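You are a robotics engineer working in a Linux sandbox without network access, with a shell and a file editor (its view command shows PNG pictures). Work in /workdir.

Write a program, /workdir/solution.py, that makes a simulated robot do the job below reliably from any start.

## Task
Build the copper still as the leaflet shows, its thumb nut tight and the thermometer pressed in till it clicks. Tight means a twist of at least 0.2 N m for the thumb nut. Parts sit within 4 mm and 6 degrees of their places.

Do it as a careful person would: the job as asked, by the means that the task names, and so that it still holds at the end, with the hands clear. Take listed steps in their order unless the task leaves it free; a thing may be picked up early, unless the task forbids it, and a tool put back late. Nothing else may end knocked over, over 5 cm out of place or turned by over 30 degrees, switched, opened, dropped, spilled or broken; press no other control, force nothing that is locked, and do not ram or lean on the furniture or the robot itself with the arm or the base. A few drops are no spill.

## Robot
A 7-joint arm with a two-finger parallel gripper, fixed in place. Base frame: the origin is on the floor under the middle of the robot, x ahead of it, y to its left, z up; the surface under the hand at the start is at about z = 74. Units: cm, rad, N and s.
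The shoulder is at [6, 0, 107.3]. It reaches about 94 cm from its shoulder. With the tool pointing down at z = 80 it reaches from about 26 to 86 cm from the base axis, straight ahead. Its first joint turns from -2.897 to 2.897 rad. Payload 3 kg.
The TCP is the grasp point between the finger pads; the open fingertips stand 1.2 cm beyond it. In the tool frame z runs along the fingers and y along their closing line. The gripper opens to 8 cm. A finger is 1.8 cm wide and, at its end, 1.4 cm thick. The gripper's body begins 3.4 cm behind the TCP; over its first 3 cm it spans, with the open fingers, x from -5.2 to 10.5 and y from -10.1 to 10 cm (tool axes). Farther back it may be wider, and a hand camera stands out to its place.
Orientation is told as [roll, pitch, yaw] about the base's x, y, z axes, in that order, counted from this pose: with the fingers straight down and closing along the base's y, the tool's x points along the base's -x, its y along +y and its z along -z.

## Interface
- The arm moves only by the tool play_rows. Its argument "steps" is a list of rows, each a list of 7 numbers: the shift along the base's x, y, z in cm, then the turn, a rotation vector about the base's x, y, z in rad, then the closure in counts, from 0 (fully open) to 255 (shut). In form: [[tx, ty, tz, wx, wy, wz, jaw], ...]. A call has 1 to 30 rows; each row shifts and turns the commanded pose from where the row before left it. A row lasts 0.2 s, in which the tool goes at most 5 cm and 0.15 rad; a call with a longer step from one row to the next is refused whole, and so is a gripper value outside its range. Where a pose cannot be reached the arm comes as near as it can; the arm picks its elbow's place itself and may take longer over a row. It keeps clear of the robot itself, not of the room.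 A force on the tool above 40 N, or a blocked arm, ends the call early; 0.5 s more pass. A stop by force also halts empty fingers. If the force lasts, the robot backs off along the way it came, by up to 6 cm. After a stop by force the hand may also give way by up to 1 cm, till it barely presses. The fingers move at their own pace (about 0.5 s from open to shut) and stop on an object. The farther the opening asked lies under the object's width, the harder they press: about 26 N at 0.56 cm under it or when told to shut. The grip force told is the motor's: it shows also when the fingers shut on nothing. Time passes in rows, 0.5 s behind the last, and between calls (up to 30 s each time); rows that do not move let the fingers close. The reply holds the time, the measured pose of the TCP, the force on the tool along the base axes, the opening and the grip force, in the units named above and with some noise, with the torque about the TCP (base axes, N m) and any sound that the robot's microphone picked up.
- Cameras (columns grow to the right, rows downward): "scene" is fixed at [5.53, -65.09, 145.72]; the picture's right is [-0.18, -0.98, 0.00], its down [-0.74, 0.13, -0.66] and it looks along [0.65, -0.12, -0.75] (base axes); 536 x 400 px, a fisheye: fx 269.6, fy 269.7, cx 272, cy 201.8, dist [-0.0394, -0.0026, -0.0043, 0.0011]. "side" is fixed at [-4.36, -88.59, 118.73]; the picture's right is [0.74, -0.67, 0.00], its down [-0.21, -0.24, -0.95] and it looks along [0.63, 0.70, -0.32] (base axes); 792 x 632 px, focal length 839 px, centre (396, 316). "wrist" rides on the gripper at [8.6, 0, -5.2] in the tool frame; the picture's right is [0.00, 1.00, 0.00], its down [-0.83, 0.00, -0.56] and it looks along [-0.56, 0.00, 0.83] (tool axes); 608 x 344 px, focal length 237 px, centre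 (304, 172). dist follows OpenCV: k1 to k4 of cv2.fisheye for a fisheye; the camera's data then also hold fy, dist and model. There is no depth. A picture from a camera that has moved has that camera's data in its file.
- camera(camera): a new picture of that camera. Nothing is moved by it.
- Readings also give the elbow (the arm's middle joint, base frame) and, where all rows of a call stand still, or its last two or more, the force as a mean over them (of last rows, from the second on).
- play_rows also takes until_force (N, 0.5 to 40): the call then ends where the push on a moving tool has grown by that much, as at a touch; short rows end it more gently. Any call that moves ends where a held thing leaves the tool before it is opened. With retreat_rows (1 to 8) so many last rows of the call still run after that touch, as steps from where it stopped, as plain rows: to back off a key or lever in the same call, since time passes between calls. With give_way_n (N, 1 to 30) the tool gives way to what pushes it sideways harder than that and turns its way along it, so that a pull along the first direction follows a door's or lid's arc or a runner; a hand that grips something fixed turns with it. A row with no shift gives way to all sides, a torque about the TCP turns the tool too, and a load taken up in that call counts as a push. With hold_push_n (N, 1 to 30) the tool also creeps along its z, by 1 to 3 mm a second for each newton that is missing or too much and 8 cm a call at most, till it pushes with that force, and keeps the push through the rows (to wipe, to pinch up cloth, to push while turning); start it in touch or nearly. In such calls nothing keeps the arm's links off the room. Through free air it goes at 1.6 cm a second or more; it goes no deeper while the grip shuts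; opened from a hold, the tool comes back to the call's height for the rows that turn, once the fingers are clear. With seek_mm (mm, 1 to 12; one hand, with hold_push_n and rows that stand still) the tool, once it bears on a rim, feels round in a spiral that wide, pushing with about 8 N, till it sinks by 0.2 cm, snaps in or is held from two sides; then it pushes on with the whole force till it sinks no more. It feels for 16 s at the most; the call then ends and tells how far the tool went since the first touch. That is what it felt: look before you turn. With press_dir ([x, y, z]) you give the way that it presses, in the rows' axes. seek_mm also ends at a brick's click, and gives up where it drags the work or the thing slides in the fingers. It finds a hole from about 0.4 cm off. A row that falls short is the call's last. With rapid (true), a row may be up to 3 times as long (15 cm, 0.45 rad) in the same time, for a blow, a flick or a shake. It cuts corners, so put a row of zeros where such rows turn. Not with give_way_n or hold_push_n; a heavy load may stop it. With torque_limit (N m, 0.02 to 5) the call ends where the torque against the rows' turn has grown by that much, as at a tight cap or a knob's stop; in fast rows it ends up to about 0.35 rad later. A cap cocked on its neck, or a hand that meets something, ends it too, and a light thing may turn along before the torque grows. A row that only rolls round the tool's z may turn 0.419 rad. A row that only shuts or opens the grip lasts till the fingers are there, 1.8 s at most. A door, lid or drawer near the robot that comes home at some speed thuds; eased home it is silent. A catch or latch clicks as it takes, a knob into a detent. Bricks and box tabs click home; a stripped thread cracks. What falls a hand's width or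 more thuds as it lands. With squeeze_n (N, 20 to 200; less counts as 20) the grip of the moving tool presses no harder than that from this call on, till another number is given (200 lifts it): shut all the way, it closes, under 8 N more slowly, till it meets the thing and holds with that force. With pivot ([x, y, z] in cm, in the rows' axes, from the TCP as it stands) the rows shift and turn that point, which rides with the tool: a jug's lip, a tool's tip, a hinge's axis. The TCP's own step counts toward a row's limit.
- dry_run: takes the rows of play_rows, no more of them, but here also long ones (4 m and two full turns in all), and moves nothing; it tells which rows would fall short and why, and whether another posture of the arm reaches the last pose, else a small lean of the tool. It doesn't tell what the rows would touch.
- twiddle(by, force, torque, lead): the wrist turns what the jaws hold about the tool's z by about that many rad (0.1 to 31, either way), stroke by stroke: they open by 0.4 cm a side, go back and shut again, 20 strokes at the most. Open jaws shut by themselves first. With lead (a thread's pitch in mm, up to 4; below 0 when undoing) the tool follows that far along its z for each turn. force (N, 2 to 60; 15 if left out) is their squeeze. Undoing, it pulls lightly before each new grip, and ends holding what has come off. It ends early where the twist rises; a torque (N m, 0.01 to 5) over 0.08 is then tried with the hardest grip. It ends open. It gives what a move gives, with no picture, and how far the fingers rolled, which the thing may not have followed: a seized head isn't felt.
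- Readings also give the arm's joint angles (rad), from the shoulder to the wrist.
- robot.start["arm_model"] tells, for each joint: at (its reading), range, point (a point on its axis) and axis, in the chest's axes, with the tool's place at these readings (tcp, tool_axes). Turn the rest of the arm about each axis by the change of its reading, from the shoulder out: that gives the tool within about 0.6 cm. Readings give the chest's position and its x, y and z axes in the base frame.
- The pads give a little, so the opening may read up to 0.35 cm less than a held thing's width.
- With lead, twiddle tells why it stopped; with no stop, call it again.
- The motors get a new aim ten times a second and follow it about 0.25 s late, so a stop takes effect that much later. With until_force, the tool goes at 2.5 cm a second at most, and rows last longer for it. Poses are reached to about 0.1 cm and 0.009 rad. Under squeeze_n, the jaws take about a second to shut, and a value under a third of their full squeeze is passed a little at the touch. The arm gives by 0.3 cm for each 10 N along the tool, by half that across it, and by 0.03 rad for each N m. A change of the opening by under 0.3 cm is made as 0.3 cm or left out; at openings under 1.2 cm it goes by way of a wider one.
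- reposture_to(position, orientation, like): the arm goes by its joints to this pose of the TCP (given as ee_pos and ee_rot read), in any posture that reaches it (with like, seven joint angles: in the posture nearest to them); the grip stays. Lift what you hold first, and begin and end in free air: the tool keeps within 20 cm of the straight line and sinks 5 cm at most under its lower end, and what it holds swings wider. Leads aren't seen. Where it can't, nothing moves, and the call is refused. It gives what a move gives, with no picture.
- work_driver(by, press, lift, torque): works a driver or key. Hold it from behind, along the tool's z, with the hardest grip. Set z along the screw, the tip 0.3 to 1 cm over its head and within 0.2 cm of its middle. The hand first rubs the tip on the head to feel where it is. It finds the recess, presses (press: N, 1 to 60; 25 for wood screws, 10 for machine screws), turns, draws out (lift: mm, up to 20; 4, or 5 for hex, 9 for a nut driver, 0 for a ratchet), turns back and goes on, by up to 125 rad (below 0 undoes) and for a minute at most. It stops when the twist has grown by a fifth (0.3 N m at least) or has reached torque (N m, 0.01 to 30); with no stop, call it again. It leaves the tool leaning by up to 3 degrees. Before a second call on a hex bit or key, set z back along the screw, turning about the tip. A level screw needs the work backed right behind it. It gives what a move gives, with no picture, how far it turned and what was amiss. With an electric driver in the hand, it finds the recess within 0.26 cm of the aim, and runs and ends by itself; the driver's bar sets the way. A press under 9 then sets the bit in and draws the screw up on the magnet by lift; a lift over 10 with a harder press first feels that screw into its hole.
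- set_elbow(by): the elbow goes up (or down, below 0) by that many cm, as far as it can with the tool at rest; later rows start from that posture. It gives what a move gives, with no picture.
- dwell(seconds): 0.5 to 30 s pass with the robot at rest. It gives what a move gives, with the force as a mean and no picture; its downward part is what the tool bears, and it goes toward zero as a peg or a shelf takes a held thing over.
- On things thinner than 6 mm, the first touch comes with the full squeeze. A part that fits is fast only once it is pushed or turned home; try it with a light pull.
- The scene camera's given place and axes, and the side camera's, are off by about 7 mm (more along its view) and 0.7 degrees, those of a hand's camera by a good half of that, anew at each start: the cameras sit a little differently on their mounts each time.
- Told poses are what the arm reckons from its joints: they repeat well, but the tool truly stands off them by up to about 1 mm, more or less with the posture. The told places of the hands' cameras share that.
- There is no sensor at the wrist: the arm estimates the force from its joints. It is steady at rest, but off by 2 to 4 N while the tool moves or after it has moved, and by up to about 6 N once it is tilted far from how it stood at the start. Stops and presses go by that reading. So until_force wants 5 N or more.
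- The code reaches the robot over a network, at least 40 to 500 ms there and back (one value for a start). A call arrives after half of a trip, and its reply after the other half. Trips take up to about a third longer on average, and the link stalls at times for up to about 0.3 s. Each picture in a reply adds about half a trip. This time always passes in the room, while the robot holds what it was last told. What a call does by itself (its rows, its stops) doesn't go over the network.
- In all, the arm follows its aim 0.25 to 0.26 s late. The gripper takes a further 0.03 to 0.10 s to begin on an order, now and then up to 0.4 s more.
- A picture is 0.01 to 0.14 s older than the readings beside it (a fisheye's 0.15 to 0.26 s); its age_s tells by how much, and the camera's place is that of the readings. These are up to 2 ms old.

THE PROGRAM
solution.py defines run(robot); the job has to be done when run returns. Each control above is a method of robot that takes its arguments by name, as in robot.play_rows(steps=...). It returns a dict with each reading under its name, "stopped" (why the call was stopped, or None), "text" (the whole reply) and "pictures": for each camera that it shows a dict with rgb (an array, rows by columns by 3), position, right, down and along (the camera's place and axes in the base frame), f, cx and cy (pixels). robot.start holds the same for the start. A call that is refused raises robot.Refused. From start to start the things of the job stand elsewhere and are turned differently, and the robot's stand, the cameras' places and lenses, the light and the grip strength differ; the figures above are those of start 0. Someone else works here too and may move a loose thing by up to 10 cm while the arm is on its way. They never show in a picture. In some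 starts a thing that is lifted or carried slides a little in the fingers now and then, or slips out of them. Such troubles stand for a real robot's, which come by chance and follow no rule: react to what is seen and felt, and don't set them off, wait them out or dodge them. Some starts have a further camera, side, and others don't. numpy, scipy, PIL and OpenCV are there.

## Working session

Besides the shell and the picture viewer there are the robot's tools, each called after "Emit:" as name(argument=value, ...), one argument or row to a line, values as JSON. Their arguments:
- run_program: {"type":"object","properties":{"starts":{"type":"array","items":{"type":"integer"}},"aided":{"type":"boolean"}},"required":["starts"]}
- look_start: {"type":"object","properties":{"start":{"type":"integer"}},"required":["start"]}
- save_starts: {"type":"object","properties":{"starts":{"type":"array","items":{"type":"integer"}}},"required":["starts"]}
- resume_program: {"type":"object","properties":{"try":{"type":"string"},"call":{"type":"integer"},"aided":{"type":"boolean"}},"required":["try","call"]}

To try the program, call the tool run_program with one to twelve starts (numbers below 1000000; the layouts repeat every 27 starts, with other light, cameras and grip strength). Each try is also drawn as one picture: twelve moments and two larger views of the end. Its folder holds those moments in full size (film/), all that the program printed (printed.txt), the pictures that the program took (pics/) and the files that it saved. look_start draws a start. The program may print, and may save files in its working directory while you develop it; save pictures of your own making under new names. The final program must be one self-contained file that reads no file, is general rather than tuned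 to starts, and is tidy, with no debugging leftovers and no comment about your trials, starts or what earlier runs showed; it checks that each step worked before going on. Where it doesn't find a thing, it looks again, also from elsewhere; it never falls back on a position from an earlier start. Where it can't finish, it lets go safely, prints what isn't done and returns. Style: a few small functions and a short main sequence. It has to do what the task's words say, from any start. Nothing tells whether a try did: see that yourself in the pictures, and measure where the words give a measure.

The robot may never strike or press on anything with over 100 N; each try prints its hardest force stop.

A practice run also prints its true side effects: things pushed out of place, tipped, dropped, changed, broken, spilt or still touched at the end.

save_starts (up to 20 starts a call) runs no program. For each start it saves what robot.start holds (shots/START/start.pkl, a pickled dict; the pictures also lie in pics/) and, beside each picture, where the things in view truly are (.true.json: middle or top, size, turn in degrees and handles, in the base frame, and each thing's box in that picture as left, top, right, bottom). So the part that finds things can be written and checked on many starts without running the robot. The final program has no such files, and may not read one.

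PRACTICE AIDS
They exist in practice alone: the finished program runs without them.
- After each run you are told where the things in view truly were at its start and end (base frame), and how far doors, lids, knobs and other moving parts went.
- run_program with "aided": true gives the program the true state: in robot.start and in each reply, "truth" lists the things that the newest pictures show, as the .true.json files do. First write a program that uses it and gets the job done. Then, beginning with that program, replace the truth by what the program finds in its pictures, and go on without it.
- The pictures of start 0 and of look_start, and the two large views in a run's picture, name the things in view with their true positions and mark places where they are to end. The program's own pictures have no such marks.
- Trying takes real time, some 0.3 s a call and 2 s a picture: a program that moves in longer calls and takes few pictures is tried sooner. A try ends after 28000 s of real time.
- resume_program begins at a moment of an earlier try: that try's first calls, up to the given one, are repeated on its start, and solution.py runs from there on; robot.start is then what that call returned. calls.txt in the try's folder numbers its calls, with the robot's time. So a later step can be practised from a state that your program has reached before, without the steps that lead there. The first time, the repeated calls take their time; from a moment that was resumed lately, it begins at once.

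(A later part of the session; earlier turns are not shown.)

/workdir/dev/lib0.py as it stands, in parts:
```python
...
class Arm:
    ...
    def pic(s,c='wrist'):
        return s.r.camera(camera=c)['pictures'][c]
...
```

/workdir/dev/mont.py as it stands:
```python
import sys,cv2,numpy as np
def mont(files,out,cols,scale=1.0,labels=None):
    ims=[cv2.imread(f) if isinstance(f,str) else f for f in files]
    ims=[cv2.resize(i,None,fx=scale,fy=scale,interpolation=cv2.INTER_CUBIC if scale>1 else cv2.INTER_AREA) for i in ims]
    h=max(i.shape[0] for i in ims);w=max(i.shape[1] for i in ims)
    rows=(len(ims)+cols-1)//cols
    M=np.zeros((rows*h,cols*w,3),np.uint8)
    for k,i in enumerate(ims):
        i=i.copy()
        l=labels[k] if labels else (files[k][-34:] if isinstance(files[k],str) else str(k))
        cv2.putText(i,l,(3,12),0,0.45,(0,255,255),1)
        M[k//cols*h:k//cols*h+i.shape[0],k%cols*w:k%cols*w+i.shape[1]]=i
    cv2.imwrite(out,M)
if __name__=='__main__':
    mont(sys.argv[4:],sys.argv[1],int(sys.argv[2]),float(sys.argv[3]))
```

Emit:
run_program(
  starts=[0,1,2,6,11,13,20,23],
  aided=true,
)

```text
start 0: the program ran to its end; ended at 64 s after 44 calls; force stops 0; side effects: none; picture: runs/006_start0/film.png
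truly, at the start (base frame, cm): spirit burner middle [69.8, 34.0, 75.7], turned -166.0 degrees; stove ring middle [42.6, 26.8, 76.5], turned 94.0 degrees; boiler pot middle [72.4, 12.3, 77.7], turned -88.0 degrees; seal ring middle [42.2, 8.7, 74.7], turned 59.0 degrees; herb column middle [67.3, 23.7, 77.0], turned 119.0 degrees; lavender basket middle [70.8, -1.4, 77.1], turned -99.0 degrees; onion head middle [79.3, -12.1, 77.9], turned 104.0 degrees; receiver bottle middle [49.2, -44.5, 77.9], turned -117.0 degrees; cooler bracket middle [64.9, -48.5, 76.4], turned -91.0 degrees; cooler jacket middle [50.9, -52.0, 79.9], turned 176.0 degrees; cooling coil middle [82.8, -44.6, 80.6], turned 76.0 degrees; swan neck middle [80.5, -27.8, 76.7], turned -180.0 degrees; thumb nut middle [54.0, -32.6, 74.8], turned 5.0 degrees; thermometer middle [62.6, -40.4, 77.7], turned -91.0 degrees
truly, at the end (base frame, cm): spirit burner middle [69.8, 34.0, 75.7], turned -166.0 degrees; stove ring middle [42.6, 26.8, 76.5], turned 94.0 degrees; boiler pot middle [72.4, 12.3, 77.7], turned -88.0 degrees; seal ring middle [42.2, 8.7, 74.7], turned 59.0 degrees; herb column middle [67.3, 23.7, 77.0], turned 119.0 degrees; lavender basket middle [70.8, -1.4, 77.1], turned -99.0 degrees; onion head middle [79.3, -12.1, 77.9], turned 104.0 degrees; receiver bottle middle [49.2, -44.5, 77.9], turned -117.0 degrees; cooler bracket middle [64.9, -48.5, 76.4], turned -91.0 degrees; cooler jacket middle [50.9, -52.0, 79.9], turned 176.0 degrees; cooling coil middle [82.8, -44.6, 80.6], turned 76.0 degrees; swan neck middle [80.5, -27.8, 76.7], turned -180.0 degrees; thumb nut middle [54.0, -32.6, 74.8], turned 5.0 degrees; thermometer middle [62.6, -40.4, 77.7], turned -91.0 degrees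; still base middle [56.5, -10.0, 80.6], turned -90.0 degrees; parts board middle [67.4, -42.0, 75.7], turned -91.0 degrees
[0.543, -0.391, -0.033, 2.323, -0.01, 1.361, 0.005]
[64.45, -11.45, 95.01] [-0.005, 0.448, -0.197] [ 59.06 -10.36 103.55] [ 0.1918  0.9815 -0.0051]
[64.45, -11.45, 95.0] [-0.005, 0.448, -0.197] [ 59.06 -10.36 103.54] [ 0.1918  0.9815 -0.0051]
[64.45, -11.45, 95.0] [-0.005, 0.448, -0.197] [ 59.06 -10.36 103.54] [ 0.1918  0.9815 -0.0051]

start 1: the program ran to its end; ended at 55 s after 46 calls; force stops 0; side effects: none; picture: runs/006_start1/film.png
truly, at the start (base frame, cm): spirit burner middle [63.3, 41.0, 75.7], turned 102.0 degrees; stove ring middle [88.9, -3.5, 76.5], turned -82.0 degrees; boiler pot middle [72.3, 20.4, 77.7], turned -12.0 degrees; seal ring middle [47.1, 14.1, 74.7], turned 75.0 degrees; herb column middle [71.1, 35.2, 77.0], turned -122.0 degrees; lavender basket middle [84.6, 7.7, 77.1], turned 111.0 degrees; onion head middle [84.7, 38.3, 77.9], turned 38.0 degrees; receiver bottle middle [81.1, -12.5, 77.9], turned -22.0 degrees; cooler bracket middle [67.2, -43.3, 76.4], turned -98.0 degrees; cooler jacket middle [54.3, -25.3, 79.9], turned 102.0 degrees; cooling coil middle [79.4, -3.1, 80.6], turned 3.0 degrees; swan neck middle [86.5, -25.8, 76.7], turned -22.0 degrees; thumb nut middle [54.7, -2.6, 74.8], turned -117.0 degrees; thermometer middle [65.9, -35.0, 77.7], turned -98.0 degrees
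truly, at the end (base frame, cm): spirit burner middle [63.3, 41.0, 75.7], turned 102.0 degrees; stove ring middle [88.9, -3.5, 76.5], turned -82.0 degrees; boiler pot middle [72.3, 20.4, 77.7], turned -12.0 degrees; seal ring middle [47.1, 14.1, 74.7], turned 75.0 degrees; herb column middle [71.1, 35.2, 77.0], turned -122.0 degrees; lavender basket middle [84.6, 7.7, 77.1], turned 111.0 degrees; onion head middle [84.7, 38.3, 77.9], turned 38.0 degrees; receiver bottle middle [81.1, -12.5, 77.9], turned -22.0 degrees; cooler bracket middle [67.2, -43.3, 76.4], turned -98.0 degrees; cooler jacket middle [54.3, -25.3, 79.9], turned 102.0 degrees; cooling coil middle [79.4, -3.1, 80.6], turned 3.0 degrees; swan neck middle [86.5, -25.8, 76.7], turned -22.0 degrees; thumb nut middle [54.7, -2.6, 74.8], turned -117.0 degrees; thermometer middle [65.9, -35.0, 77.7], turned -98.0 degrees; still base middle [66.5, -5.0, 80.6], turned -90.0 degrees; parts board middle [70.5, -37.2, 75.7], turned -98.0 degrees
truly, parts that move: dial turns from 0 (shut) to 355 (open) degrees: 0 at the start, 0 to 0 on the way, 0 at the end
[1.012, -0.394, -0.044, 2.325, -0.016, 1.356, 0.017]
[74.46, -5.64, 95.11] [-0.002, 0.447, -0.08] [ 68.9   -5.18 103.66] [ 0.0785  0.997  -0.0016]
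[74.46, -5.64, 95.11] [-0.002, 0.447, -0.08] [ 68.9   -5.18 103.65] [ 0.0785  0.997  -0.0016]
[74.46, -5.64, 95.11] [-0.002, 0.447, -0.08] [ 68.9   -5.18 103.65] [ 0.0785  0.997  -0.0016]

start 2: the program ran to its end; ended at 58 s after 48 calls; force stops 0; side effects: none; picture: runs/006_start2/film.png
truly, at the start (base frame, cm): spirit burner middle [62.7, 31.6, 75.7], turned 172.0 degrees; stove ring middle [59.0, 18.3, 76.5], turned -83.0 degrees; boiler pot middle [73.3, 18.7, 77.7], turned -90.0 degrees; seal ring middle [71.5, 39.9, 74.7], turned 154.0 degrees; herb column middle [46.9, 37.3, 77.0], turned -16.0 degrees; lavender basket middle [72.5, 30.6, 77.1], turned -139.0 degrees; onion head middle [41.1, 25.3, 77.9], turned 21.0 degrees; receiver bottle middle [49.7, -24.0, 77.9], turned 73.0 degrees; cooler bracket middle [71.9, -42.4, 76.4], turned -106.0 degrees; cooler jacket middle [55.9, -32.5, 79.9], turned 0.0 degrees; cooling coil middle [59.9, -43.6, 80.6], turned -179.0 degrees; swan neck middle [75.8, -7.4, 76.7], turned 106.0 degrees; thumb nut middle [62.1, -31.1, 74.8], turned 100.0 degrees; thermometer middle [71.7, -34.0, 77.7], turned -106.0 degrees; dial middle [2.0, -42.0, 89.8], turned to 0.0 degrees (shut 0.0, open 355.0); kitchen timer middle [2.0, -42.0, 86.7], turned -12.0 degrees
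truly, at the end (base frame, cm): spirit burner middle [62.7, 31.6, 75.7], turned 172.0 degrees; stove ring middle [59.0, 18.3, 76.5], turned -83.0 degrees; boiler pot middle [73.3, 18.7, 77.7], turned -90.0 degrees; seal ring middle [71.5, 39.9, 74.7], turned 154.0 degrees; herb column middle [46.9, 37.3, 77.0], turned -16.0 degrees; lavender basket middle [72.5, 30.6, 77.1], turned -139.0 degrees; onion head middle [41.1, 25.3, 77.9], turned 21.0 degrees; receiver bottle middle [49.7, -24.0, 77.9], turned 73.0 degrees; cooler bracket middle [71.9, -42.4, 76.4], turned -106.0 degrees; cooler jacket middle [55.9, -32.5, 79.9], turned 0.0 degrees; cooling coil middle [59.9, -43.6, 80.6], turned -179.0 degrees; swan neck middle [75.8, -7.4, 76.7], turned 106.0 degrees; thumb nut middle [62.1, -31.1, 74.8], turned 100.0 degrees; thermometer middle [71.7, -34.0, 77.7], turned -106.0 degrees; still base middle [56.5, -5.0, 80.6], turned -90.0 degrees; parts board middle [75.9, -36.8, 75.7], turned -106.0 degrees
truly, parts that move: dial turns from 0 (shut) to 355 (open) degrees: 0 at the start, 0 to 0 on the way, 0 at the end
[-0.358, -0.417, -0.335, 2.323, -0.122, 1.37, 0.117]
[64.62, -5.57, 95.09] [-0.002, 0.447, -0.098] [ 59.13  -5.05 103.62] [ 9.840e-02  9.952e-01 -6.000e-04]
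[64.62, -5.57, 95.09] [-0.002, 0.447, -0.098] [ 59.13  -5.06 103.61] [ 9.840e-02  9.952e-01 -5.000e-04]
[64.62, -5.57, 95.09] [-0.002, 0.447, -0.098] [ 59.13  -5.05 103.61] [ 9.840e-02  9.952e-01 -5.000e-04]

start 6: the program ran to its end; ended at 46 s after 44 calls; force stops 0; side effects: none; picture: runs/006_start6/film.png
truly, at the start (base frame, cm): spirit burner middle [32.9, 17.4, 75.7], turned 12.0 degrees; stove ring middle [69.8, 13.7, 76.5], turned -130.0 degrees; boiler pot middle [76.6, -2.9, 77.7], turned 141.0 degrees; seal ring middle [45.8, 10.0, 74.7], turned 95.0 degrees; herb column middle [55.3, 35.0, 77.0], turned 143.0 degrees; lavender basket middle [68.3, 30.4, 77.1], turned -17.0 degrees; onion head middle [53.5, 20.5, 77.9], turned -100.0 degrees; receiver bottle middle [43.6, -46.0, 77.9], turned 143.0 degrees; cooler bracket middle [64.6, -47.0, 76.4], turned -90.0 degrees; cooler jacket middle [57.3, -28.6, 79.9], turned -6.0 degrees; cooling coil middle [73.9, -20.4, 80.6], turned 101.0 degrees; swan neck middle [73.8, -34.7, 77.1], turned -144.0 degrees; thumb nut middle [50.5, -35.8, 74.8], turned 63.0 degrees; thermometer middle [62.2, -38.9, 77.7], turned -90.0 degrees
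truly, at the end (base frame, cm): spirit burner middle [32.9, 17.4, 75.7], turned 12.0 degrees; stove ring middle [69.8, 13.7, 76.5], turned -130.0 degrees; boiler pot middle [76.6, -2.9, 77.7], turned 141.0 degrees; seal ring middle [45.8, 10.0, 74.7], turned 95.0 degrees; herb column middle [55.3, 35.0, 77.0], turned 143.0 degrees; lavender basket middle [68.3, 30.4, 77.1], turned -17.0 degrees; onion head middle [53.5, 20.5, 77.9], turned -100.0 degrees; receiver bottle middle [43.6, -46.0, 77.9], turned 143.0 degrees; cooler bracket middle [64.6, -47.0, 76.4], turned -90.0 degrees; cooler jacket middle [57.3, -28.6, 79.9], turned -6.0 degrees; cooling coil middle [73.9, -20.4, 80.6], turned 101.0 degrees; swan neck middle [73.8, -34.7, 77.1], turned -144.0 degrees; thumb nut middle [50.5, -35.8, 74.8], turned 63.0 degrees; thermometer middle [62.2, -38.9, 77.7], turned -90.0 degrees; still base middle [56.5, -10.0, 80.6], turned -90.0 degrees; parts board middle [67.0, -40.5, 75.7], turned -90.0 degrees
[0.757, -0.393, -0.045, 2.327, -0.014, 1.354, 0.016]
[64.43, -11.48, 95.07] [-0.005, 0.451, -0.195] [ 58.99 -10.39 103.6 ] [ 0.1913  0.9815 -0.0042]
[64.43, -11.48, 95.07] [-0.005, 0.451, -0.195] [ 58.99 -10.39 103.6 ] [ 0.1913  0.9815 -0.0042]
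[64.43, -11.48, 95.07] [-0.005, 0.451, -0.195] [ 58.99 -10.39 103.6 ] [ 0.1913  0.9815 -0.0042]

start 11: the program ran to its end; ended at 47 s after 42 calls; force stops 0; side effects: none; picture: runs/006_start11/film.png
truly, at the start (base frame, cm): spirit burner middle [27.9, -39.3, 75.7], turned 129.0 degrees; stove ring middle [13.7, -75.5, 76.5], turned 120.0 degrees; boiler pot middle [28.3, -64.8, 77.7], turned 26.0 degrees; seal ring middle [33.2, -47.9, 74.7], turned -60.0 degrees; herb column middle [45.5, -47.5, 77.0], turned 26.0 degrees; lavender basket middle [11.8, -64.1, 77.1], turned -107.0 degrees; onion head middle [43.4, -61.8, 77.9], turned 4.0 degrees; receiver bottle middle [-13.6, -46.8, 77.9], turned -80.0 degrees; cooler bracket middle [-32.0, -59.6, 76.4], turned 180.0 degrees; cooler jacket middle [1.3, -67.0, 79.9], turned 2.0 degrees; cooling coil middle [-32.7, -43.0, 80.6], turned 48.0 degrees; swan neck middle [-22.5, -74.9, 76.7], turned 26.0 degrees; thumb nut middle [0.0, -34.5, 74.8], turned -158.0 degrees; thermometer middle [-23.9, -57.2, 77.7], turned 180.0 degrees; still base middle [5.0, -51.5, 80.6], turned 180.0 degrees
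truly, at the end (base frame, cm): spirit burner middle [27.9, -39.3, 75.7], turned 129.0 degrees; stove ring middle [13.7, -75.5, 76.5], turned 120.0 degrees; boiler pot middle [28.3, -64.8, 77.7], turned 26.0 degrees; seal ring middle [33.2, -47.9, 74.7], turned -60.0 degrees; herb column middle [45.5, -47.5, 77.0], turned 26.0 degrees; lavender basket middle [11.8, -64.1, 77.1], turned -107.0 degrees; onion head middle [43.4, -61.8, 77.9], turned 4.0 degrees; receiver bottle middle [-13.6, -46.8, 77.9], turned -80.0 degrees; cooler bracket middle [-32.0, -59.6, 76.4], turned 180.0 degrees; cooler jacket middle [1.3, -67.0, 79.9], turned 2.0 degrees; cooling coil middle [-32.7, -43.0, 80.6], turned 48.0 degrees; swan neck middle [-22.5, -74.9, 76.7], turned 26.0 degrees; thumb nut middle [0.0, -34.5, 74.8], turned -158.0 degrees; thermometer middle [-23.9, -57.2, 77.7], turned 180.0 degrees; still base middle [5.0, -51.5, 80.6], turned 180.0 degrees; parts board middle [-25.5, -62.0, 75.7], turned 180.0 degrees
truly, parts that move: dial turns from 0 (shut) to 355 (open) degrees: 0 at the start, 0 to 0 on the way, 0 at the end
[-1.525, -0.396, 0.075, 2.327, 0.028, 1.356, -0.03]
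[4.95, -59.48, 95.18] [0.002, 0.45, -1.592] [  5.11 -53.94 103.71] [ 0.9998 -0.0205  0.0022]
[4.95, -59.48, 95.19] [0.002, 0.45, -1.592] [  5.11 -53.95 103.72] [ 0.9998 -0.0205  0.0022]
[4.95, -59.48, 95.19] [0.002, 0.45, -1.592] [  5.11 -53.94 103.72] [ 0.9998 -0.0205  0.0022]

start 13: the program ran to its end; ended at 50 s after 42 calls; force stops 0; side effects: none; picture: runs/006_start13/film.png
truly, at the start (base frame, cm): spirit burner middle [59.7, 23.3, 75.7], turned 130.0 degrees; stove ring middle [71.8, 7.2, 76.5], turned -75.0 degrees; boiler pot middle [63.0, 33.5, 77.7], turned -85.0 degrees; seal ring middle [35.8, 28.6, 74.7], turned 8.0 degrees; herb column middle [35.2, 19.4, 77.0], turned -169.0 degrees; lavender basket middle [50.5, 49.6, 77.1], turned -60.0 degrees; onion head middle [66.1, 47.0, 77.9], turned 121.0 degrees; receiver bottle middle [39.2, -13.6, 77.9], turned 107.0 degrees; cooler bracket middle [56.4, -30.3, 76.4], turned -98.0 degrees; cooler jacket middle [43.1, -34.7, 79.9], turned 176.0 degrees; cooling coil middle [42.4, -22.3, 80.6], turned -65.0 degrees; swan neck middle [79.9, -10.4, 76.7], turned 52.0 degrees; thumb nut middle [69.1, -41.7, 74.8], turned 166.0 degrees; thermometer middle [55.2, -22.0, 77.7], turned -98.0 degrees; still base middle [51.5, 5.0, 80.6], turned -90.0 degrees; parts board middle [59.7, -24.2, 75.7], turned -98.0 degrees
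truly, at the end (base frame, cm): spirit burner middle [59.7, 23.3, 75.7], turned 130.0 degrees; stove ring middle [71.8, 7.2, 76.5], turned -75.0 degrees; boiler pot middle [63.0, 33.5, 77.7], turned -85.0 degrees; seal ring middle [35.8, 28.6, 74.7], turned 8.0 degrees; herb column middle [35.2, 19.4, 77.0], turned -169.0 degrees; lavender basket middle [50.5, 49.6, 77.1], turned -60.0 degrees; onion head middle [66.1, 47.0, 77.9], turned 121.0 degrees; receiver bottle middle [39.2, -13.6, 77.9], turned 107.0 degrees; cooler bracket middle [56.4, -30.3, 76.4], turned -98.0 degrees; cooler jacket middle [43.1, -34.7, 79.9], turned 176.0 degrees; cooling coil middle [42.4, -22.3, 80.6], turned -65.0 degrees; swan neck middle [79.9, -10.4, 76.7], turned 52.0 degrees; thumb nut middle [69.1, -41.7, 74.8], turned 166.0 degrees; thermometer middle [55.2, -22.0, 77.7], turned -98.0 degrees; still base middle [51.5, 5.0, 80.6], turned -90.0 degrees; parts board middle [59.7, -24.2, 75.7], turned -98.0 degrees
truly, parts that move: dial turns from 0 (shut) to 355 (open) degrees: 0 at the start, 0 to 0 on the way, 0 at the end
[0.194, -0.389, -0.014, 2.323, -0.003, 1.363, 0.005]
[59.47, 5.98, 95.13] [-0.002, 0.45, 0.112] [ 53.97   5.35 103.65] [-0.1119  0.9937  0.0027]
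[59.47, 5.98, 95.13] [-0.002, 0.45, 0.112] [ 53.97   5.35 103.65] [-0.1119  0.9937  0.0026]
[59.47, 5.98, 95.13] [-0.002, 0.45, 0.112] [ 53.97   5.35 103.65] [-0.1119  0.9937  0.0027]

start 20: the program ran to its end; ended at 49 s after 42 calls; force stops 0; side effects: none; picture: runs/006_start20/film.png
truly, at the start (base frame, cm): spirit burner middle [70.7, 4.9, 75.7], turned -53.0 degrees; stove ring middle [55.6, 21.9, 76.5], turned -162.0 degrees; boiler pot middle [74.8, 21.0, 77.7], turned -84.0 degrees; seal ring middle [48.7, 33.5, 74.7], turned -105.0 degrees; herb column middle [58.1, 38.7, 77.0], turned -46.0 degrees; lavender basket middle [69.5, 35.0, 77.1], turned -156.0 degrees; onion head middle [89.7, -5.4, 77.9], turned -54.0 degrees; receiver bottle middle [80.0, -8.9, 77.9], turned 76.0 degrees; cooler bracket middle [70.0, -41.2, 76.4], turned -80.0 degrees; cooler jacket middle [54.6, -25.7, 79.9], turned 143.0 degrees; cooling coil middle [70.4, -12.3, 80.6], turned 164.0 degrees; swan neck middle [33.9, -26.1, 76.7], turned -64.0 degrees; thumb nut middle [35.2, -23.6, 74.8], turned 111.0 degrees; thermometer middle [66.3, -33.6, 77.7], turned -80.0 degrees; still base middle [56.5, -5.0, 80.6], turned -90.0 degrees; parts board middle [71.3, -34.4, 75.7], turned -80.0 degrees
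truly, at the end (base frame, cm): spirit burner middle [70.7, 4.9, 75.7], turned -53.0 degrees; stove ring middle [55.6, 21.9, 76.5], turned -162.0 degrees; boiler pot middle [74.8, 21.0, 77.7], turned -84.0 degrees; seal ring middle [48.7, 33.5, 74.7], turned -105.0 degrees; herb column middle [58.1, 38.7, 77.0], turned -46.0 degrees; lavender basket middle [69.5, 35.0, 77.1], turned -156.0 degrees; onion head middle [89.7, -5.4, 77.9], turned -54.0 degrees; receiver bottle middle [80.0, -8.9, 77.9], turned 76.0 degrees; cooler bracket middle [70.0, -41.2, 76.4], turned -80.0 degrees; cooler jacket middle [54.6, -25.7, 79.9], turned 143.0 degrees; cooling coil middle [70.4, -12.3, 80.6], turned 164.0 degrees; swan neck middle [33.9, -26.1, 76.7], turned -64.0 degrees; thumb nut middle [35.2, -23.6, 74.8], turned 111.0 degrees; thermometer middle [66.3, -33.6, 77.7], turned -80.0 degrees; still base middle [56.5, -5.0, 80.6], turned -90.0 degrees; parts board middle [71.3, -34.4, 75.7], turned -80.0 degrees
truly, parts that move: dial turns from 0 (shut) to 355 (open) degrees: 0 at the start, 0 to 0 on the way, 0 at the end
[-0.15, -0.44, -0.449, 2.321, -0.171, 1.375, 0.162]
[64.53, -5.74, 95.05] [-0.003, 0.452, -0.101] [ 59.11  -5.12 103.58] [ 0.098   0.9951 -0.0028]
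[64.53, -5.74, 95.04] [-0.003, 0.452, -0.101] [ 59.11  -5.12 103.57] [ 0.098   0.9951 -0.0028]
[64.53, -5.74, 95.04] [-0.003, 0.452, -0.101] [ 59.11  -5.12 103.57] [ 0.098   0.9951 -0.0028]

start 23: the program ran to its end; ended at 48 s after 42 calls; force stops 0; side effects: none; picture: runs/006_start23/film.png
truly, at the start (base frame, cm): spirit burner middle [70.4, 14.2, 75.7], turned 65.0 degrees; stove ring middle [82.9, 4.6, 76.5], turned 93.0 degrees; boiler pot middle [79.7, -9.1, 77.7], turned 33.0 degrees; seal ring middle [47.3, 25.5, 74.7], turned -86.0 degrees; herb column middle [37.8, 35.8, 77.0], turned 98.0 degrees; lavender basket middle [66.9, 46.4, 77.1], turned 85.0 degrees; onion head middle [63.9, 34.3, 77.9], turned 72.0 degrees; receiver bottle middle [44.5, 9.6, 77.9], turned 102.0 degrees; cooler bracket middle [67.6, -36.6, 76.4], turned -86.0 degrees; cooler jacket middle [55.5, -24.3, 79.9], turned 105.0 degrees; cooling coil middle [42.3, -13.5, 80.6], turned -31.0 degrees; swan neck middle [77.1, -20.0, 75.0], turned 142.0 degrees; thumb nut middle [55.2, -35.7, 74.8], turned -122.0 degrees; thermometer middle [64.6, -28.7, 77.7], turned -86.0 degrees; still base middle [56.5, 5.0, 80.6], turned -90.0 degrees
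truly, at the end (base frame, cm): spirit burner middle [70.4, 14.2, 75.7], turned 65.0 degrees; stove ring middle [82.9, 4.6, 76.5], turned 93.0 degrees; boiler pot middle [79.7, -9.1, 77.7], turned 33.0 degrees; seal ring middle [47.3, 25.5, 74.7], turned -86.0 degrees; herb column middle [37.8, 35.8, 77.0], turned 98.0 degrees; lavender basket middle [66.9, 46.4, 77.1], turned 85.0 degrees; onion head middle [63.9, 34.3, 77.9], turned 72.0 degrees; receiver bottle middle [44.5, 9.6, 77.9], turned 102.0 degrees; cooler bracket middle [67.6, -36.6, 76.4], turned -86.0 degrees; cooler jacket middle [55.5, -24.3, 79.9], turned 105.0 degrees; cooling coil middle [42.3, -13.5, 80.6], turned -31.0 degrees; swan neck middle [77.1, -20.0, 75.0], turned 142.0 degrees; thumb nut middle [55.2, -35.7, 74.8], turned -122.0 degrees; thermometer middle [64.6, -28.7, 77.7], turned -86.0 degrees; still base middle [56.5, 5.0, 80.6], turned -90.0 degrees; parts board middle [69.5, -29.9, 75.7], turned -86.0 degrees
truly, parts that move: dial turns from 0 (shut) to 355 (open) degrees: 0 at the start, 0 to 0 on the way, 0 at the end
[-0.065, -0.394, -0.01, 2.327, -0.005, 1.358, 0.007]
[64.6, 5.75, 95.09] [-0.003, 0.449, 0.095] [ 59.06   5.23 103.62] [-9.620e-02  9.954e-01 -3.000e-04]
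[64.6, 5.75, 95.09] [-0.003, 0.449, 0.095] [ 59.06   5.23 103.61] [-9.620e-02  9.954e-01 -3.000e-04]
[64.6, 5.75, 95.09] [-0.003, 0.449, 0.095] [ 59.06   5.23 103.61] [-9.620e-02  9.954e-01 -3.000e-04]
```

```bash
cd /workdir; ls runs/
```

```text
003_start0
004_start0
005_start0
006_start0
006_start1
006_start11
006_start13
006_start2
006_start20
006_start23
006_start6
```

```bash
cd /workdir; mkdir -p src; cat > src/a_geom.py <<'E'
"""Builds the copper still as its leaflet shows. Lengths are in cm, angles in rad, forces in N."""
from itertools import product

import cv2
import numpy as np
from scipy import ndimage
from scipy.spatial.transform import Rotation

UP = np.array([0.0, 0.0, 1.0])


# ------------------------------------------------------------------ geometry

def unit(v):
    v = np.asarray(v, float)
    return v / (np.linalg.norm(v, axis=-1, keepdims=True) + 1e-12)


def rot(vector):
    return cv2.Rodrigues(np.asarray(vector, float))[0]


def rotvec(matrix):
    return Rotation.from_matrix(matrix).as_rotvec()


def pose(position=(0, 0, 0), turn=(0, 0, 0)):
    """A 4 x 4 pose from a position and a rotation (vector or matrix)."""
    result = np.eye(4)
    result[:3, :3] = turn if np.ndim(turn) == 2 else rot(turn)
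    result[:3, 3] = position
    return result


def inverse(frame):
    return pose(-frame[:3, :3].T @ frame[:3, 3], frame[:3, :3].T)


def carry(frame, points):
    return np.asarray(points, float) @ frame[:3, :3].T + frame[:3, 3]


def shifted(frame, by):
    return pose(frame[:3, 3] + by, frame[:3, :3])


def turned(frame, vector, about=None):
    """The pose turned by a rotation vector (base axes) about a point, by default its origin."""
    about = frame[:3, 3] if about is None else np.asarray(about)
    return pose(about, vector) @ shifted(frame, -about)


def yaw_of(frame):
    return np.arctan2(frame[1, 0], frame[0, 0])


def tilt_of(frame):
    return np.arccos(np.clip(frame[2, 2], -1, 1))


def heading(angle):
    return np.stack([np.cos(angle), np.sin(angle), np.zeros_like(angle)], -1)


def along(a, b, spacing):
    """Evenly spread points between a and b, without the ends."""
    a, b = np.asarray(a, float), np.asarray(b, float)
    count = max(1, int(round(np.linalg.norm(b - a) / spacing)))
    return a + (np.arange(count)[:, None] + 0.5) / count * (b - a)


# ------------------------------------------------------------------ solids
# Each solid tells its signed distance from points, and its edges (points, tangents) for an eye.

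class Lathe:
    """A closed (radius, height) outline, anticlockwise, turned about an upright axis.
    A third number marks a corner that shows as a circle."""
    CELL = 0.04

    def __init__(self, colour, outline, at=(0, 0), sides=True):
        self.colour, self.sides, self.at = colour, sides, np.array([*at, 0.0])
        self.marked = [len(corner) > 2 for corner in outline]
        self.outline = np.array([corner[:2] for corner in outline], float)
        radius, (low, high) = self.outline[:, 0].max(), np.sort(self.outline[:, 1])[[0, -1]]
        self.bounds = self.at + [[-radius, -radius, low], [radius, radius, high]]
        self.origin = np.array([0, low - 1])
        grid = np.zeros((int((high - low + 2) / self.CELL), int((radius + 1) / self.CELL)), np.uint8)
        cv2.fillPoly(grid, [np.int32(np.round((self.outline - self.origin) / self.CELL * 16))], 1, shift=4)
        inside, outside = (ndimage.distance_transform_edt(g) for g in (grid, 1 - grid))
        self.field = (outside - inside + grid) * self.CELL

    def distance(self, points):
        points = points - self.at
        cell = np.stack([points[..., 2] - self.origin[1], np.hypot(points[..., 0], points[..., 1])], -1) / self.CELL
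        index = np.clip(np.rint(cell), 0, np.array(self.field.shape) - 1).astype(int)
        near, beyond = self.field[index[..., 0], index[..., 1]], np.abs(cell - index) * self.CELL
        return near + np.where(near > 0.5, np.hypot(beyond[..., 0], beyond[..., 1]), 0)

    def edges(self, eye, spacing):
        eye = eye - self.at
        reach, bearing = np.hypot(eye[0], eye[1]) + 1e-6, np.arctan2(eye[1], eye[0])
        corners = self.outline
        steps = np.roll(corners, -1, 0) - corners
        normals = unit(steps[:, ::-1] * [1, -1])
        level = normals[:, 0] * corners[:, 0] + normals[:, 1] * (corners[:, 1] - eye[2])
        for i, (radius, height) in enumerate(corners):
            if radius > 0:
                angles = along([0], [2 * np.pi], min(0.4, spacing / radius))[:, 0]
                facing = [normals[k, 0] * reach * np.cos(angles) > level[k] for k in (i - 1, i)]
                angles = bearing + angles[self.marked[i] | (self.sides & (facing[0] != facing[1]))]
                yield self.at + radius * heading(angles) + height * UP, heading(angles + np.pi / 2)
            if self.sides and abs(level[i]) < normals[i, 0] * reach:
                for sign in (-1, 1):
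                    plane = np.stack([heading(bearing + sign * np.arccos(level[i] / normals[i, 0] / reach)), UP])
                    points = along(corners[i], corners[i] + steps[i], spacing) @ plane
                    yield self.at + points, np.tile(unit(steps[i]) @ plane, (len(points), 1))


class Block:
    """A box between two corners; its lowest edges are left out where they lie in shadow."""

    def __init__(self, colour, low, high, foot=False):
        self.colour, self.foot, self.bounds = colour, foot, np.array([low, high], float)

    def distance(self, points):
        beyond = np.maximum(self.bounds[0] - points, points - self.bounds[1])
        return np.linalg.norm(np.maximum(beyond, 0), axis=-1) + np.minimum(beyond.max(-1), 0)

    def edges(self, eye, spacing):
        for axis, corner in product(range(3), product((0, 1), repeat=3)):
            if corner[axis] == 0 and (axis == 2 or corner[2] or self.foot):
                start = self.bounds[corner, range(3)]
                step = np.eye(3)[axis] * (self.bounds[1] - self.bounds[0])
                points = along(start, start + step, spacing)
                yield points, np.tile(unit(step), (len(points), 1))


class Pipe:
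    """A round tube along a path."""

    def __init__(self, colour, radius, path):
        self.colour, self.radius, self.path = colour, radius, np.array(path, float)
        self.bounds = np.array([self.path.min(0) - radius, self.path.max(0) + radius])

    def distance(self, points):
        gaps = []
        for a, b in zip(self.path, self.path[1:]):
            share = np.clip((points - a) @ (b - a) / np.sum((b - a) ** 2), 0, 1)
            gaps.append(np.linalg.norm(points - a - share[..., None] * (b - a), axis=-1))
        return np.min(gaps, 0) - self.radius

    def edges(self, eye, spacing):
        for a, b in zip(self.path, self.path[1:]):
            points = along(a, b, spacing)
            side = self.radius * unit(np.cross(b - a, eye - a))
            yield np.vstack([points + side, points - side]), np.tile(unit(b - a), (2 * len(points), 1))


class Shape:
    """A rigid thing made of solids, with the rims (x, y, z, radius) of its holes."""

    def __init__(self, *solids, rims=(), spacing=0.25):
        self.solids, self.rims, self.spacing = solids, rims, spacing
        corners = np.vstack([solid.bounds for solid in solids])
        self.bounds = np.array([corners.min(0), corners.max(0)])
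        self.middle = self.bounds.mean(0)
        self.radius = np.linalg.norm(self.bounds[1] - self.middle)
        self.aspects = {}

    def distance(self, points):
        return np.min([solid.distance(points) for solid in self.solids], 0)

    def hides(self, points, eye, depth=-0.02):
        """Whether the way from each point to the eye leads through this shape."""
        rays = unit(eye - points)
        nearest = np.sum((self.middle - points) * rays, 1)
        close = np.linalg.norm(points + rays * nearest[:, None] - self.middle, axis=1) < self.radius
        active, gone = np.flatnonzero(close), np.maximum(nearest - self.radius, 0.08)
        end = np.minimum(nearest + self.radius, np.linalg.norm(eye - points, axis=1))
        hidden = np.zeros(len(points), bool)
        while len(active):
            gap = self.distance(points[active] + rays[active] * gone[active, None])
            hidden[active] = gap < depth
            gone[active] += np.maximum(0.7 * (gap - depth), 0.1)
            active = active[~hidden[active] & (gone[active] < end[active])]
        return hidden

    def edges(self, eye, coarse=1.0):
        """Points and tangents of the edges that show from the eye, all in the shape's own axes."""
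        spacing = self.spacing * coarse
        found = [edge for solid in self.solids for edge in solid.edges(eye, spacing)]
        for *centre, radius in self.rims:
            angles = along([0], [2 * np.pi], min(0.4, spacing / radius))[:, 0]
            found.append((centre + radius * heading(angles), heading(angles + np.pi / 2)))
        points, tangents = (np.vstack(column) for column in zip(*found))
        shown = ~self.hides(points, eye)
        return points[shown], tangents[shown]
E
cat > dev/base.py <<'E'
import sys,pickle,glob
sys.path.insert(0,'/workdir/dev')
from mont import mont
def load(*names):
    g={}
    exec('\n'.join(open(f'/workdir/src/{n}').read() for n in names),g)
    return g
E
python3 - <<'E'
import sys,pickle;sys.path.insert(0,'/workdir/dev')
from mont import mont
import numpy as np
L,T=pickle.load(open('/workdir/runs/006_start20/log.pkl','rb'))
mont([np.ascontiguousarray(l['cam']['rgb'][:,:,::-1]) for l in L],'/workdir/dev/v/m.png',3,1)
E
```

```text
(no output)
```

View /workdir/dev/v/m.png

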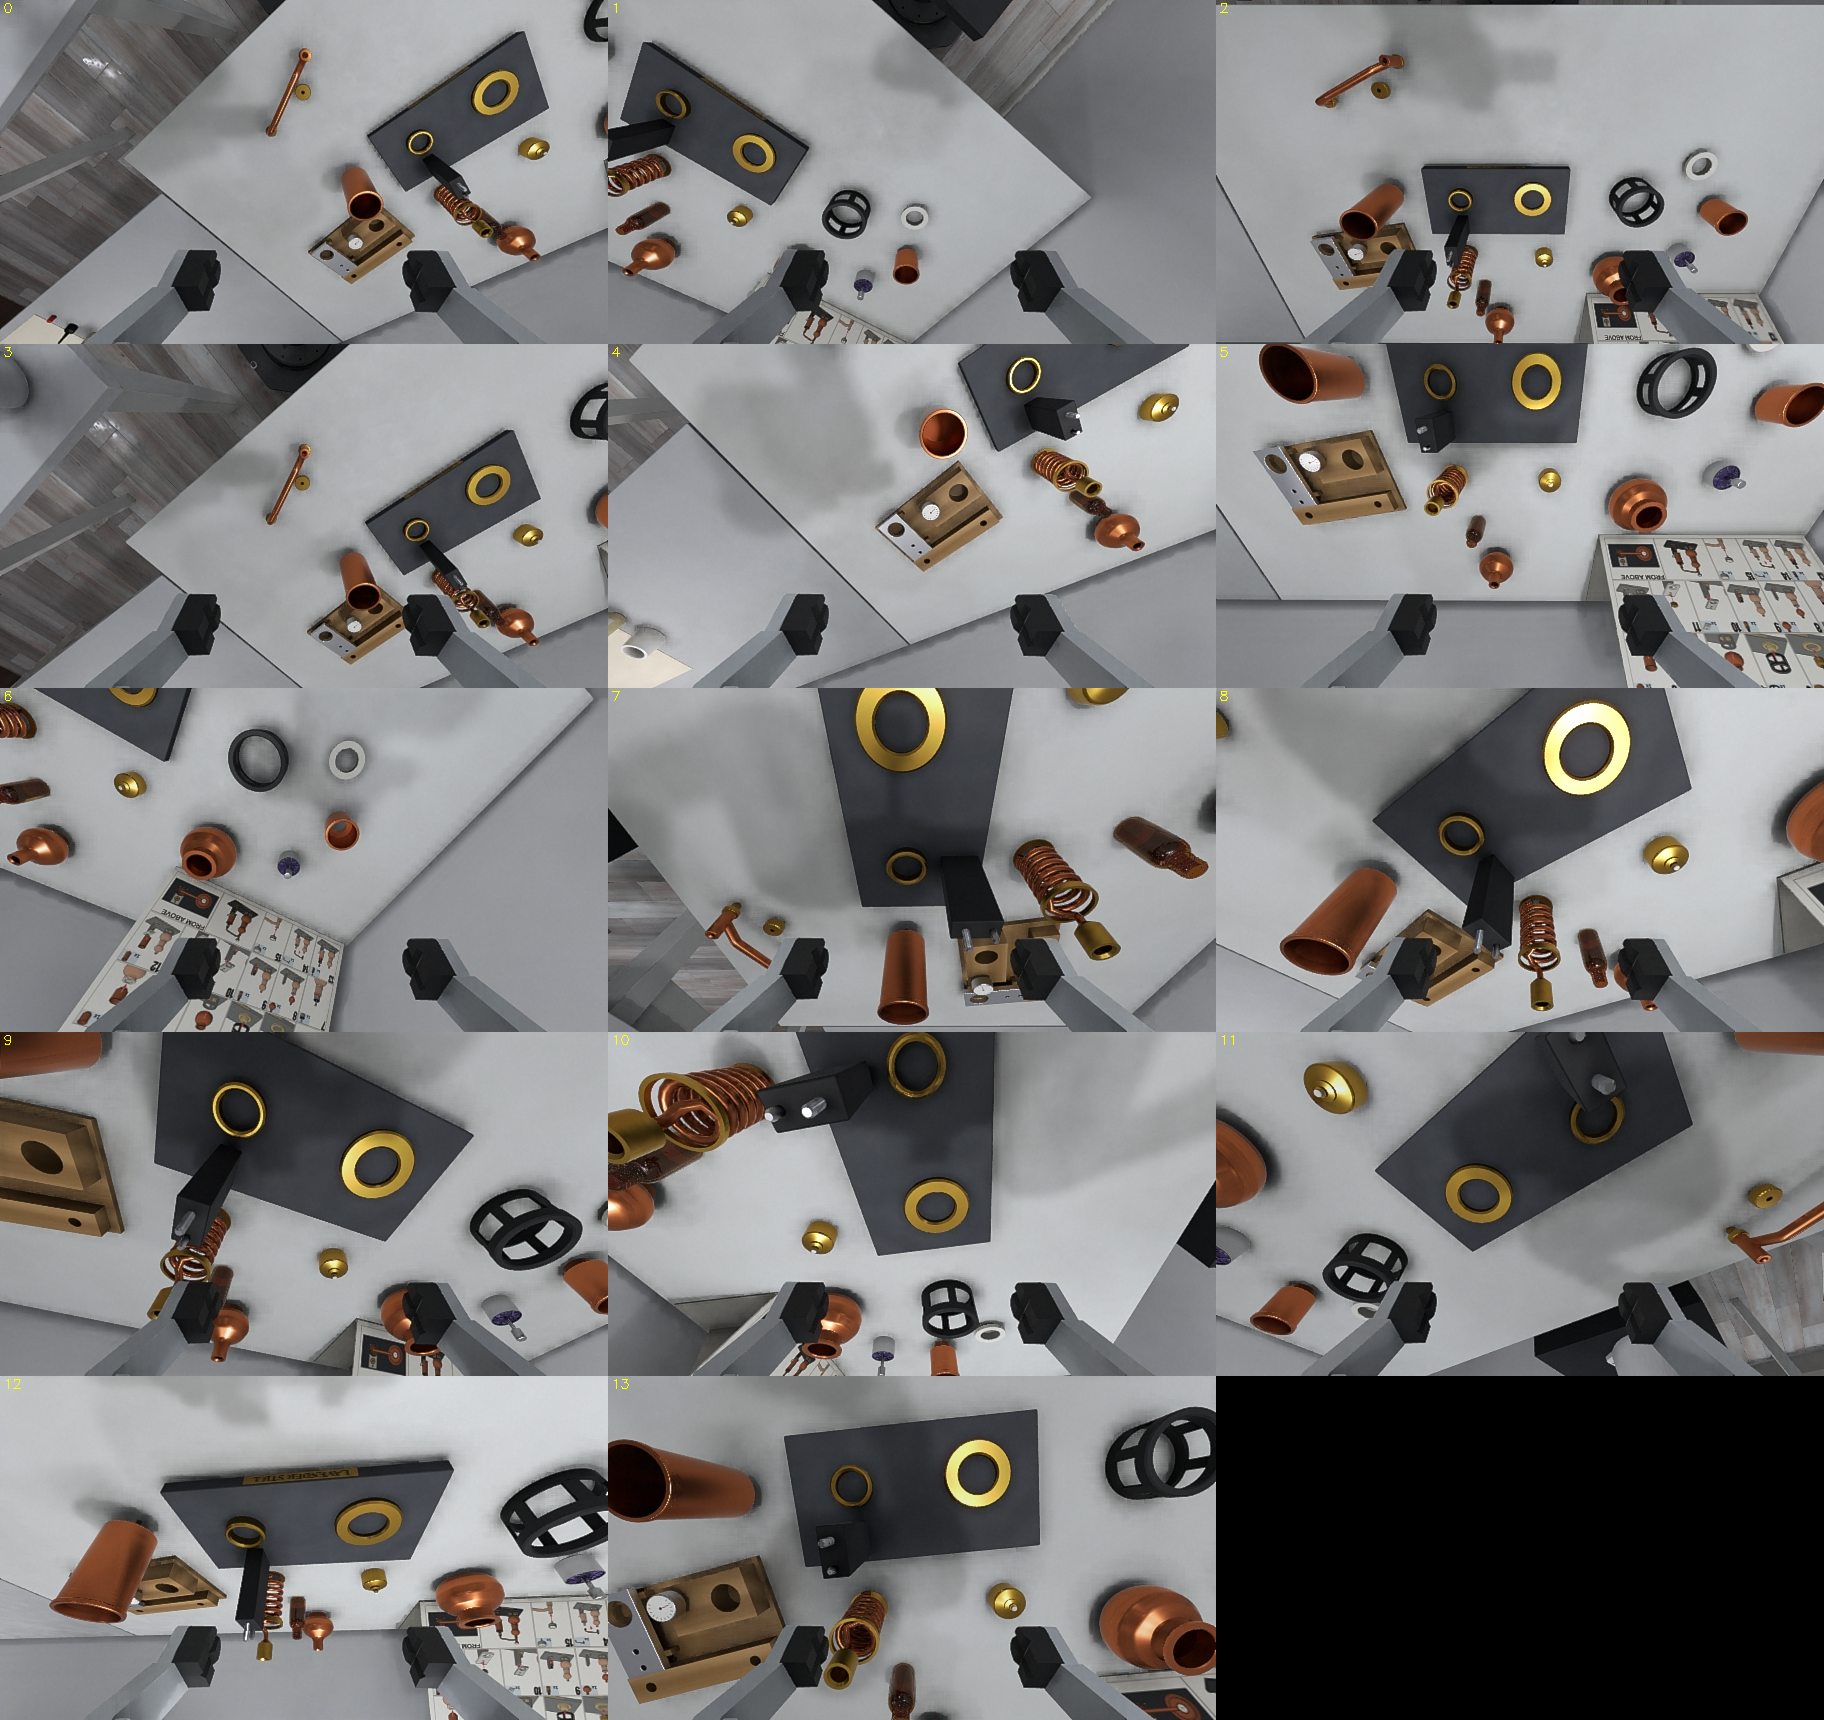

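```bash
cd /workdir; cat > dev/view0.py <<'E'
class View:
    def __init__(s,pic):
        s.rgb=pic['rgb']; s.f=pic['f']; s.c=np.array([pic['cx'],pic['cy']],float)
        s.told=pose(pic['position'],Rotation.from_matrix(np.column_stack([pic['right'],pic['down'],pic['along']])).as_matrix())
        s.im=cv2.GaussianBlur(s.rgb.astype(np.float32),(0,0),0.5)
        s.mount=np.zeros(6)
    def cam(s,m=None):
        m=s.mount if m is None else m
        return s.told@pose(m[:3],m[3:6])
    def project(s,P,cam=None):
        cam=s.cam() if cam is None else cam
        L=(P-cam[:3,3])@cam[:3,:3]
        return s.c-0.5+s.f*L[...,:2]/np.maximum(L[...,2:],0.5)
    def sample(s,im,px):
        return cv2.remap(im,px[...,0].astype(np.float32),px[...,1].astype(np.float32),cv2.INTER_CUBIC,borderMode=cv2.BORDER_REPLICATE)
    def match(s,px,n,reach):
        t=np.arange(-reach-1,reach+1.01,0.25)
        side=n[:,::-1]*[1,-1]
        prof=sum(s.sample(s.im,px[:,None]+t[:,None]*n[:,None]+k*side[:,None]) for k in(-1,0,1))/3
        g=np.linalg.norm(prof[:,4:]-prof[:,:-4],axis=-1); t=t[2:-2]
        lev=prof[:,2:-2].mean(-1)
        pk=(g[:,1:-1]>g[:,:-2])&(g[:,1:-1]>=g[:,2:])
        st=g[:,1:-1]/(lev[:,1:-1]+30)
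        sc=pk*np.minimum(st,0.6)*np.exp(-0.5*(t[1:-1]/(0.6*reach))**2)
        k=sc.argmax(1);i=np.arange(len(k))
        a,b,c=g[i,k],g[i,k+1],g[i,k+2]
        off=t[k+1]+0.125*(a-c)/np.minimum(a-2*b+c,-1e-6)
        return np.clip(off,-reach-1,reach+1),pk[i,k]*st[i,k]
def hand(w):
    return Shape(*[Block('',*np.sort(np.array(b)*[1,sg,1],0)) for sg in(1,-1) for b in([[-1.1,w/2-0.25,-1.3],[1.1,w/2+1.7,1.45]],[[-1.2,w/2,-5],[1.3,w/2+2.9,-0.5]])])
MOUNT=pose([8.63,0,-5.28],Rotation.from_matrix(np.array([[0,1,0],[-0.8272,0,-0.5619],[-0.5619,0,0.8272]]).T).as_matrix())
def visible(v,shape,F,others=(),w=8.0):
    cam=v.cam(); P,T=shape.edges(carry(inverse(F),cam[:3,3]))
    W=carry(F,P); px=v.project(W,cam)
    ok=(px>3).all(1)&(px<[604,340]).all(1)&((W-cam[:3,3])@cam[:3,2]>3)
    for sh,G in [*others,(hand(w),v.told@inverse(MOUNT))]:
        Gi=inverse(G); ok&=~sh.hides(carry(Gi,W),carry(Gi,cam[:3,3]),0.1 if sh.solids[0].colour=='' else -0.02)
    d=v.project(W+0.01*T@F[:3,:3].T,cam)-px
    ok&=np.linalg.norm(d,axis=1)>0.01*0.3*v.f/np.linalg.norm(W-cam[:3,3],axis=1)
    return P[ok],px[ok],unit(d[ok])[:,::-1]*[1,-1]
def overlay(v,items,Z=4,size=None,others=(),w=8.0,centre=None,flip=True):
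    px=np.vstack([visible(v,sh,F,others,w)[1] for sh,F in items])
    if len(px)==0: return np.zeros((10,10,3),np.uint8)
    c=(px.min(0)+px.max(0))/2 if centre is None else centre
    if size is None: size=600
    Z=Z or size/((px.max(0)-px.min(0)).max()+16)
    sg=-1 if flip else 1
    M=np.array([[sg*Z,0,size/2-sg*Z*c[0]],[0,sg*Z,size/2-sg*Z*c[1]]])
    g=(255*(v.rgb/255.)**0.8).astype(np.uint8)
    im=cv2.warpAffine(np.ascontiguousarray(g[:,:,::-1]),M,(size,size),flags=cv2.INTER_CUBIC)
    for p in px@M[:,:2].T+M[:,2]: cv2.circle(im,(int(p[0]*16),int(p[1]*16)),16,(0,255,0),-1,cv2.LINE_AA,4)
    return im
E
cat > dev/calbase.py <<'E'
from base import *
globals().update(load('a_geom.py','../dev/view0.py'))
from scipy.optimize import least_squares
np.set_printoptions(precision=3,suppress=True,linewidth=200)
# circles and lines with free sizes
names='t hx hy r1x r1y r1o r1i r1z r2x r2y r2o r2i r2z pw py0 py1 pz sy sr sz qy qr qz'.split()
p0=np.array([1.6,14,7.5,-6,-1.5,3.45,2.1,2.2,8.5,-1.5,2.15,1.7,2.6,1.0,1.7,6.3,11.2,3.3,0.3,13.2,5.3,0.28,12.3])
def shape(p):
    d=dict(zip(names,p));g=type('o',(),d)
    return Shape(Block('d',[-g.hx,-g.hy,0],[g.hx,g.hy,g.t]),
      Lathe('b',[(g.r1i,g.t),(g.r1o,g.t),(g.r1o,g.r1z,1),(g.r1i,g.r1z,1)],(g.r1x,g.r1y),False),
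      Lathe('b',[(g.r2i,g.t),(g.r2o,g.t),(g.r2o,g.r2z,1),(g.r2i,g.r2z,1)],(g.r2x,g.r2y),False),
      Block('d',[g.r2x-g.pw,g.py0,g.t],[g.r2x+g.pw,g.py1,g.pz]),
      Lathe('s',[(0,g.pz),(g.sr,g.pz),(g.sr,g.sz),(0,g.sz)],(g.r2x,g.sy)),
      Lathe('s',[(0,g.pz),(g.qr,g.pz),(g.qr,g.qz),(0,g.qz)],(g.r2x,g.qy)))
if __name__=='__main__':
    L,T=pickle.load(open('runs/006_start0/log.pkl','rb'))
    b=T['still base'];F=pose([*b['centre'][:2],74],[0,0,np.radians(b['yaw'])])
    V=[View(l['cam']) for l in L if l['tag']=='cal']
    S=shape(p0)
    mont([overlay(v,[(S,F)],0) for v in V[:6]],'dev/v/m.png',3)
E
python3 dev/calbase.py
```

```text
(no output)
```

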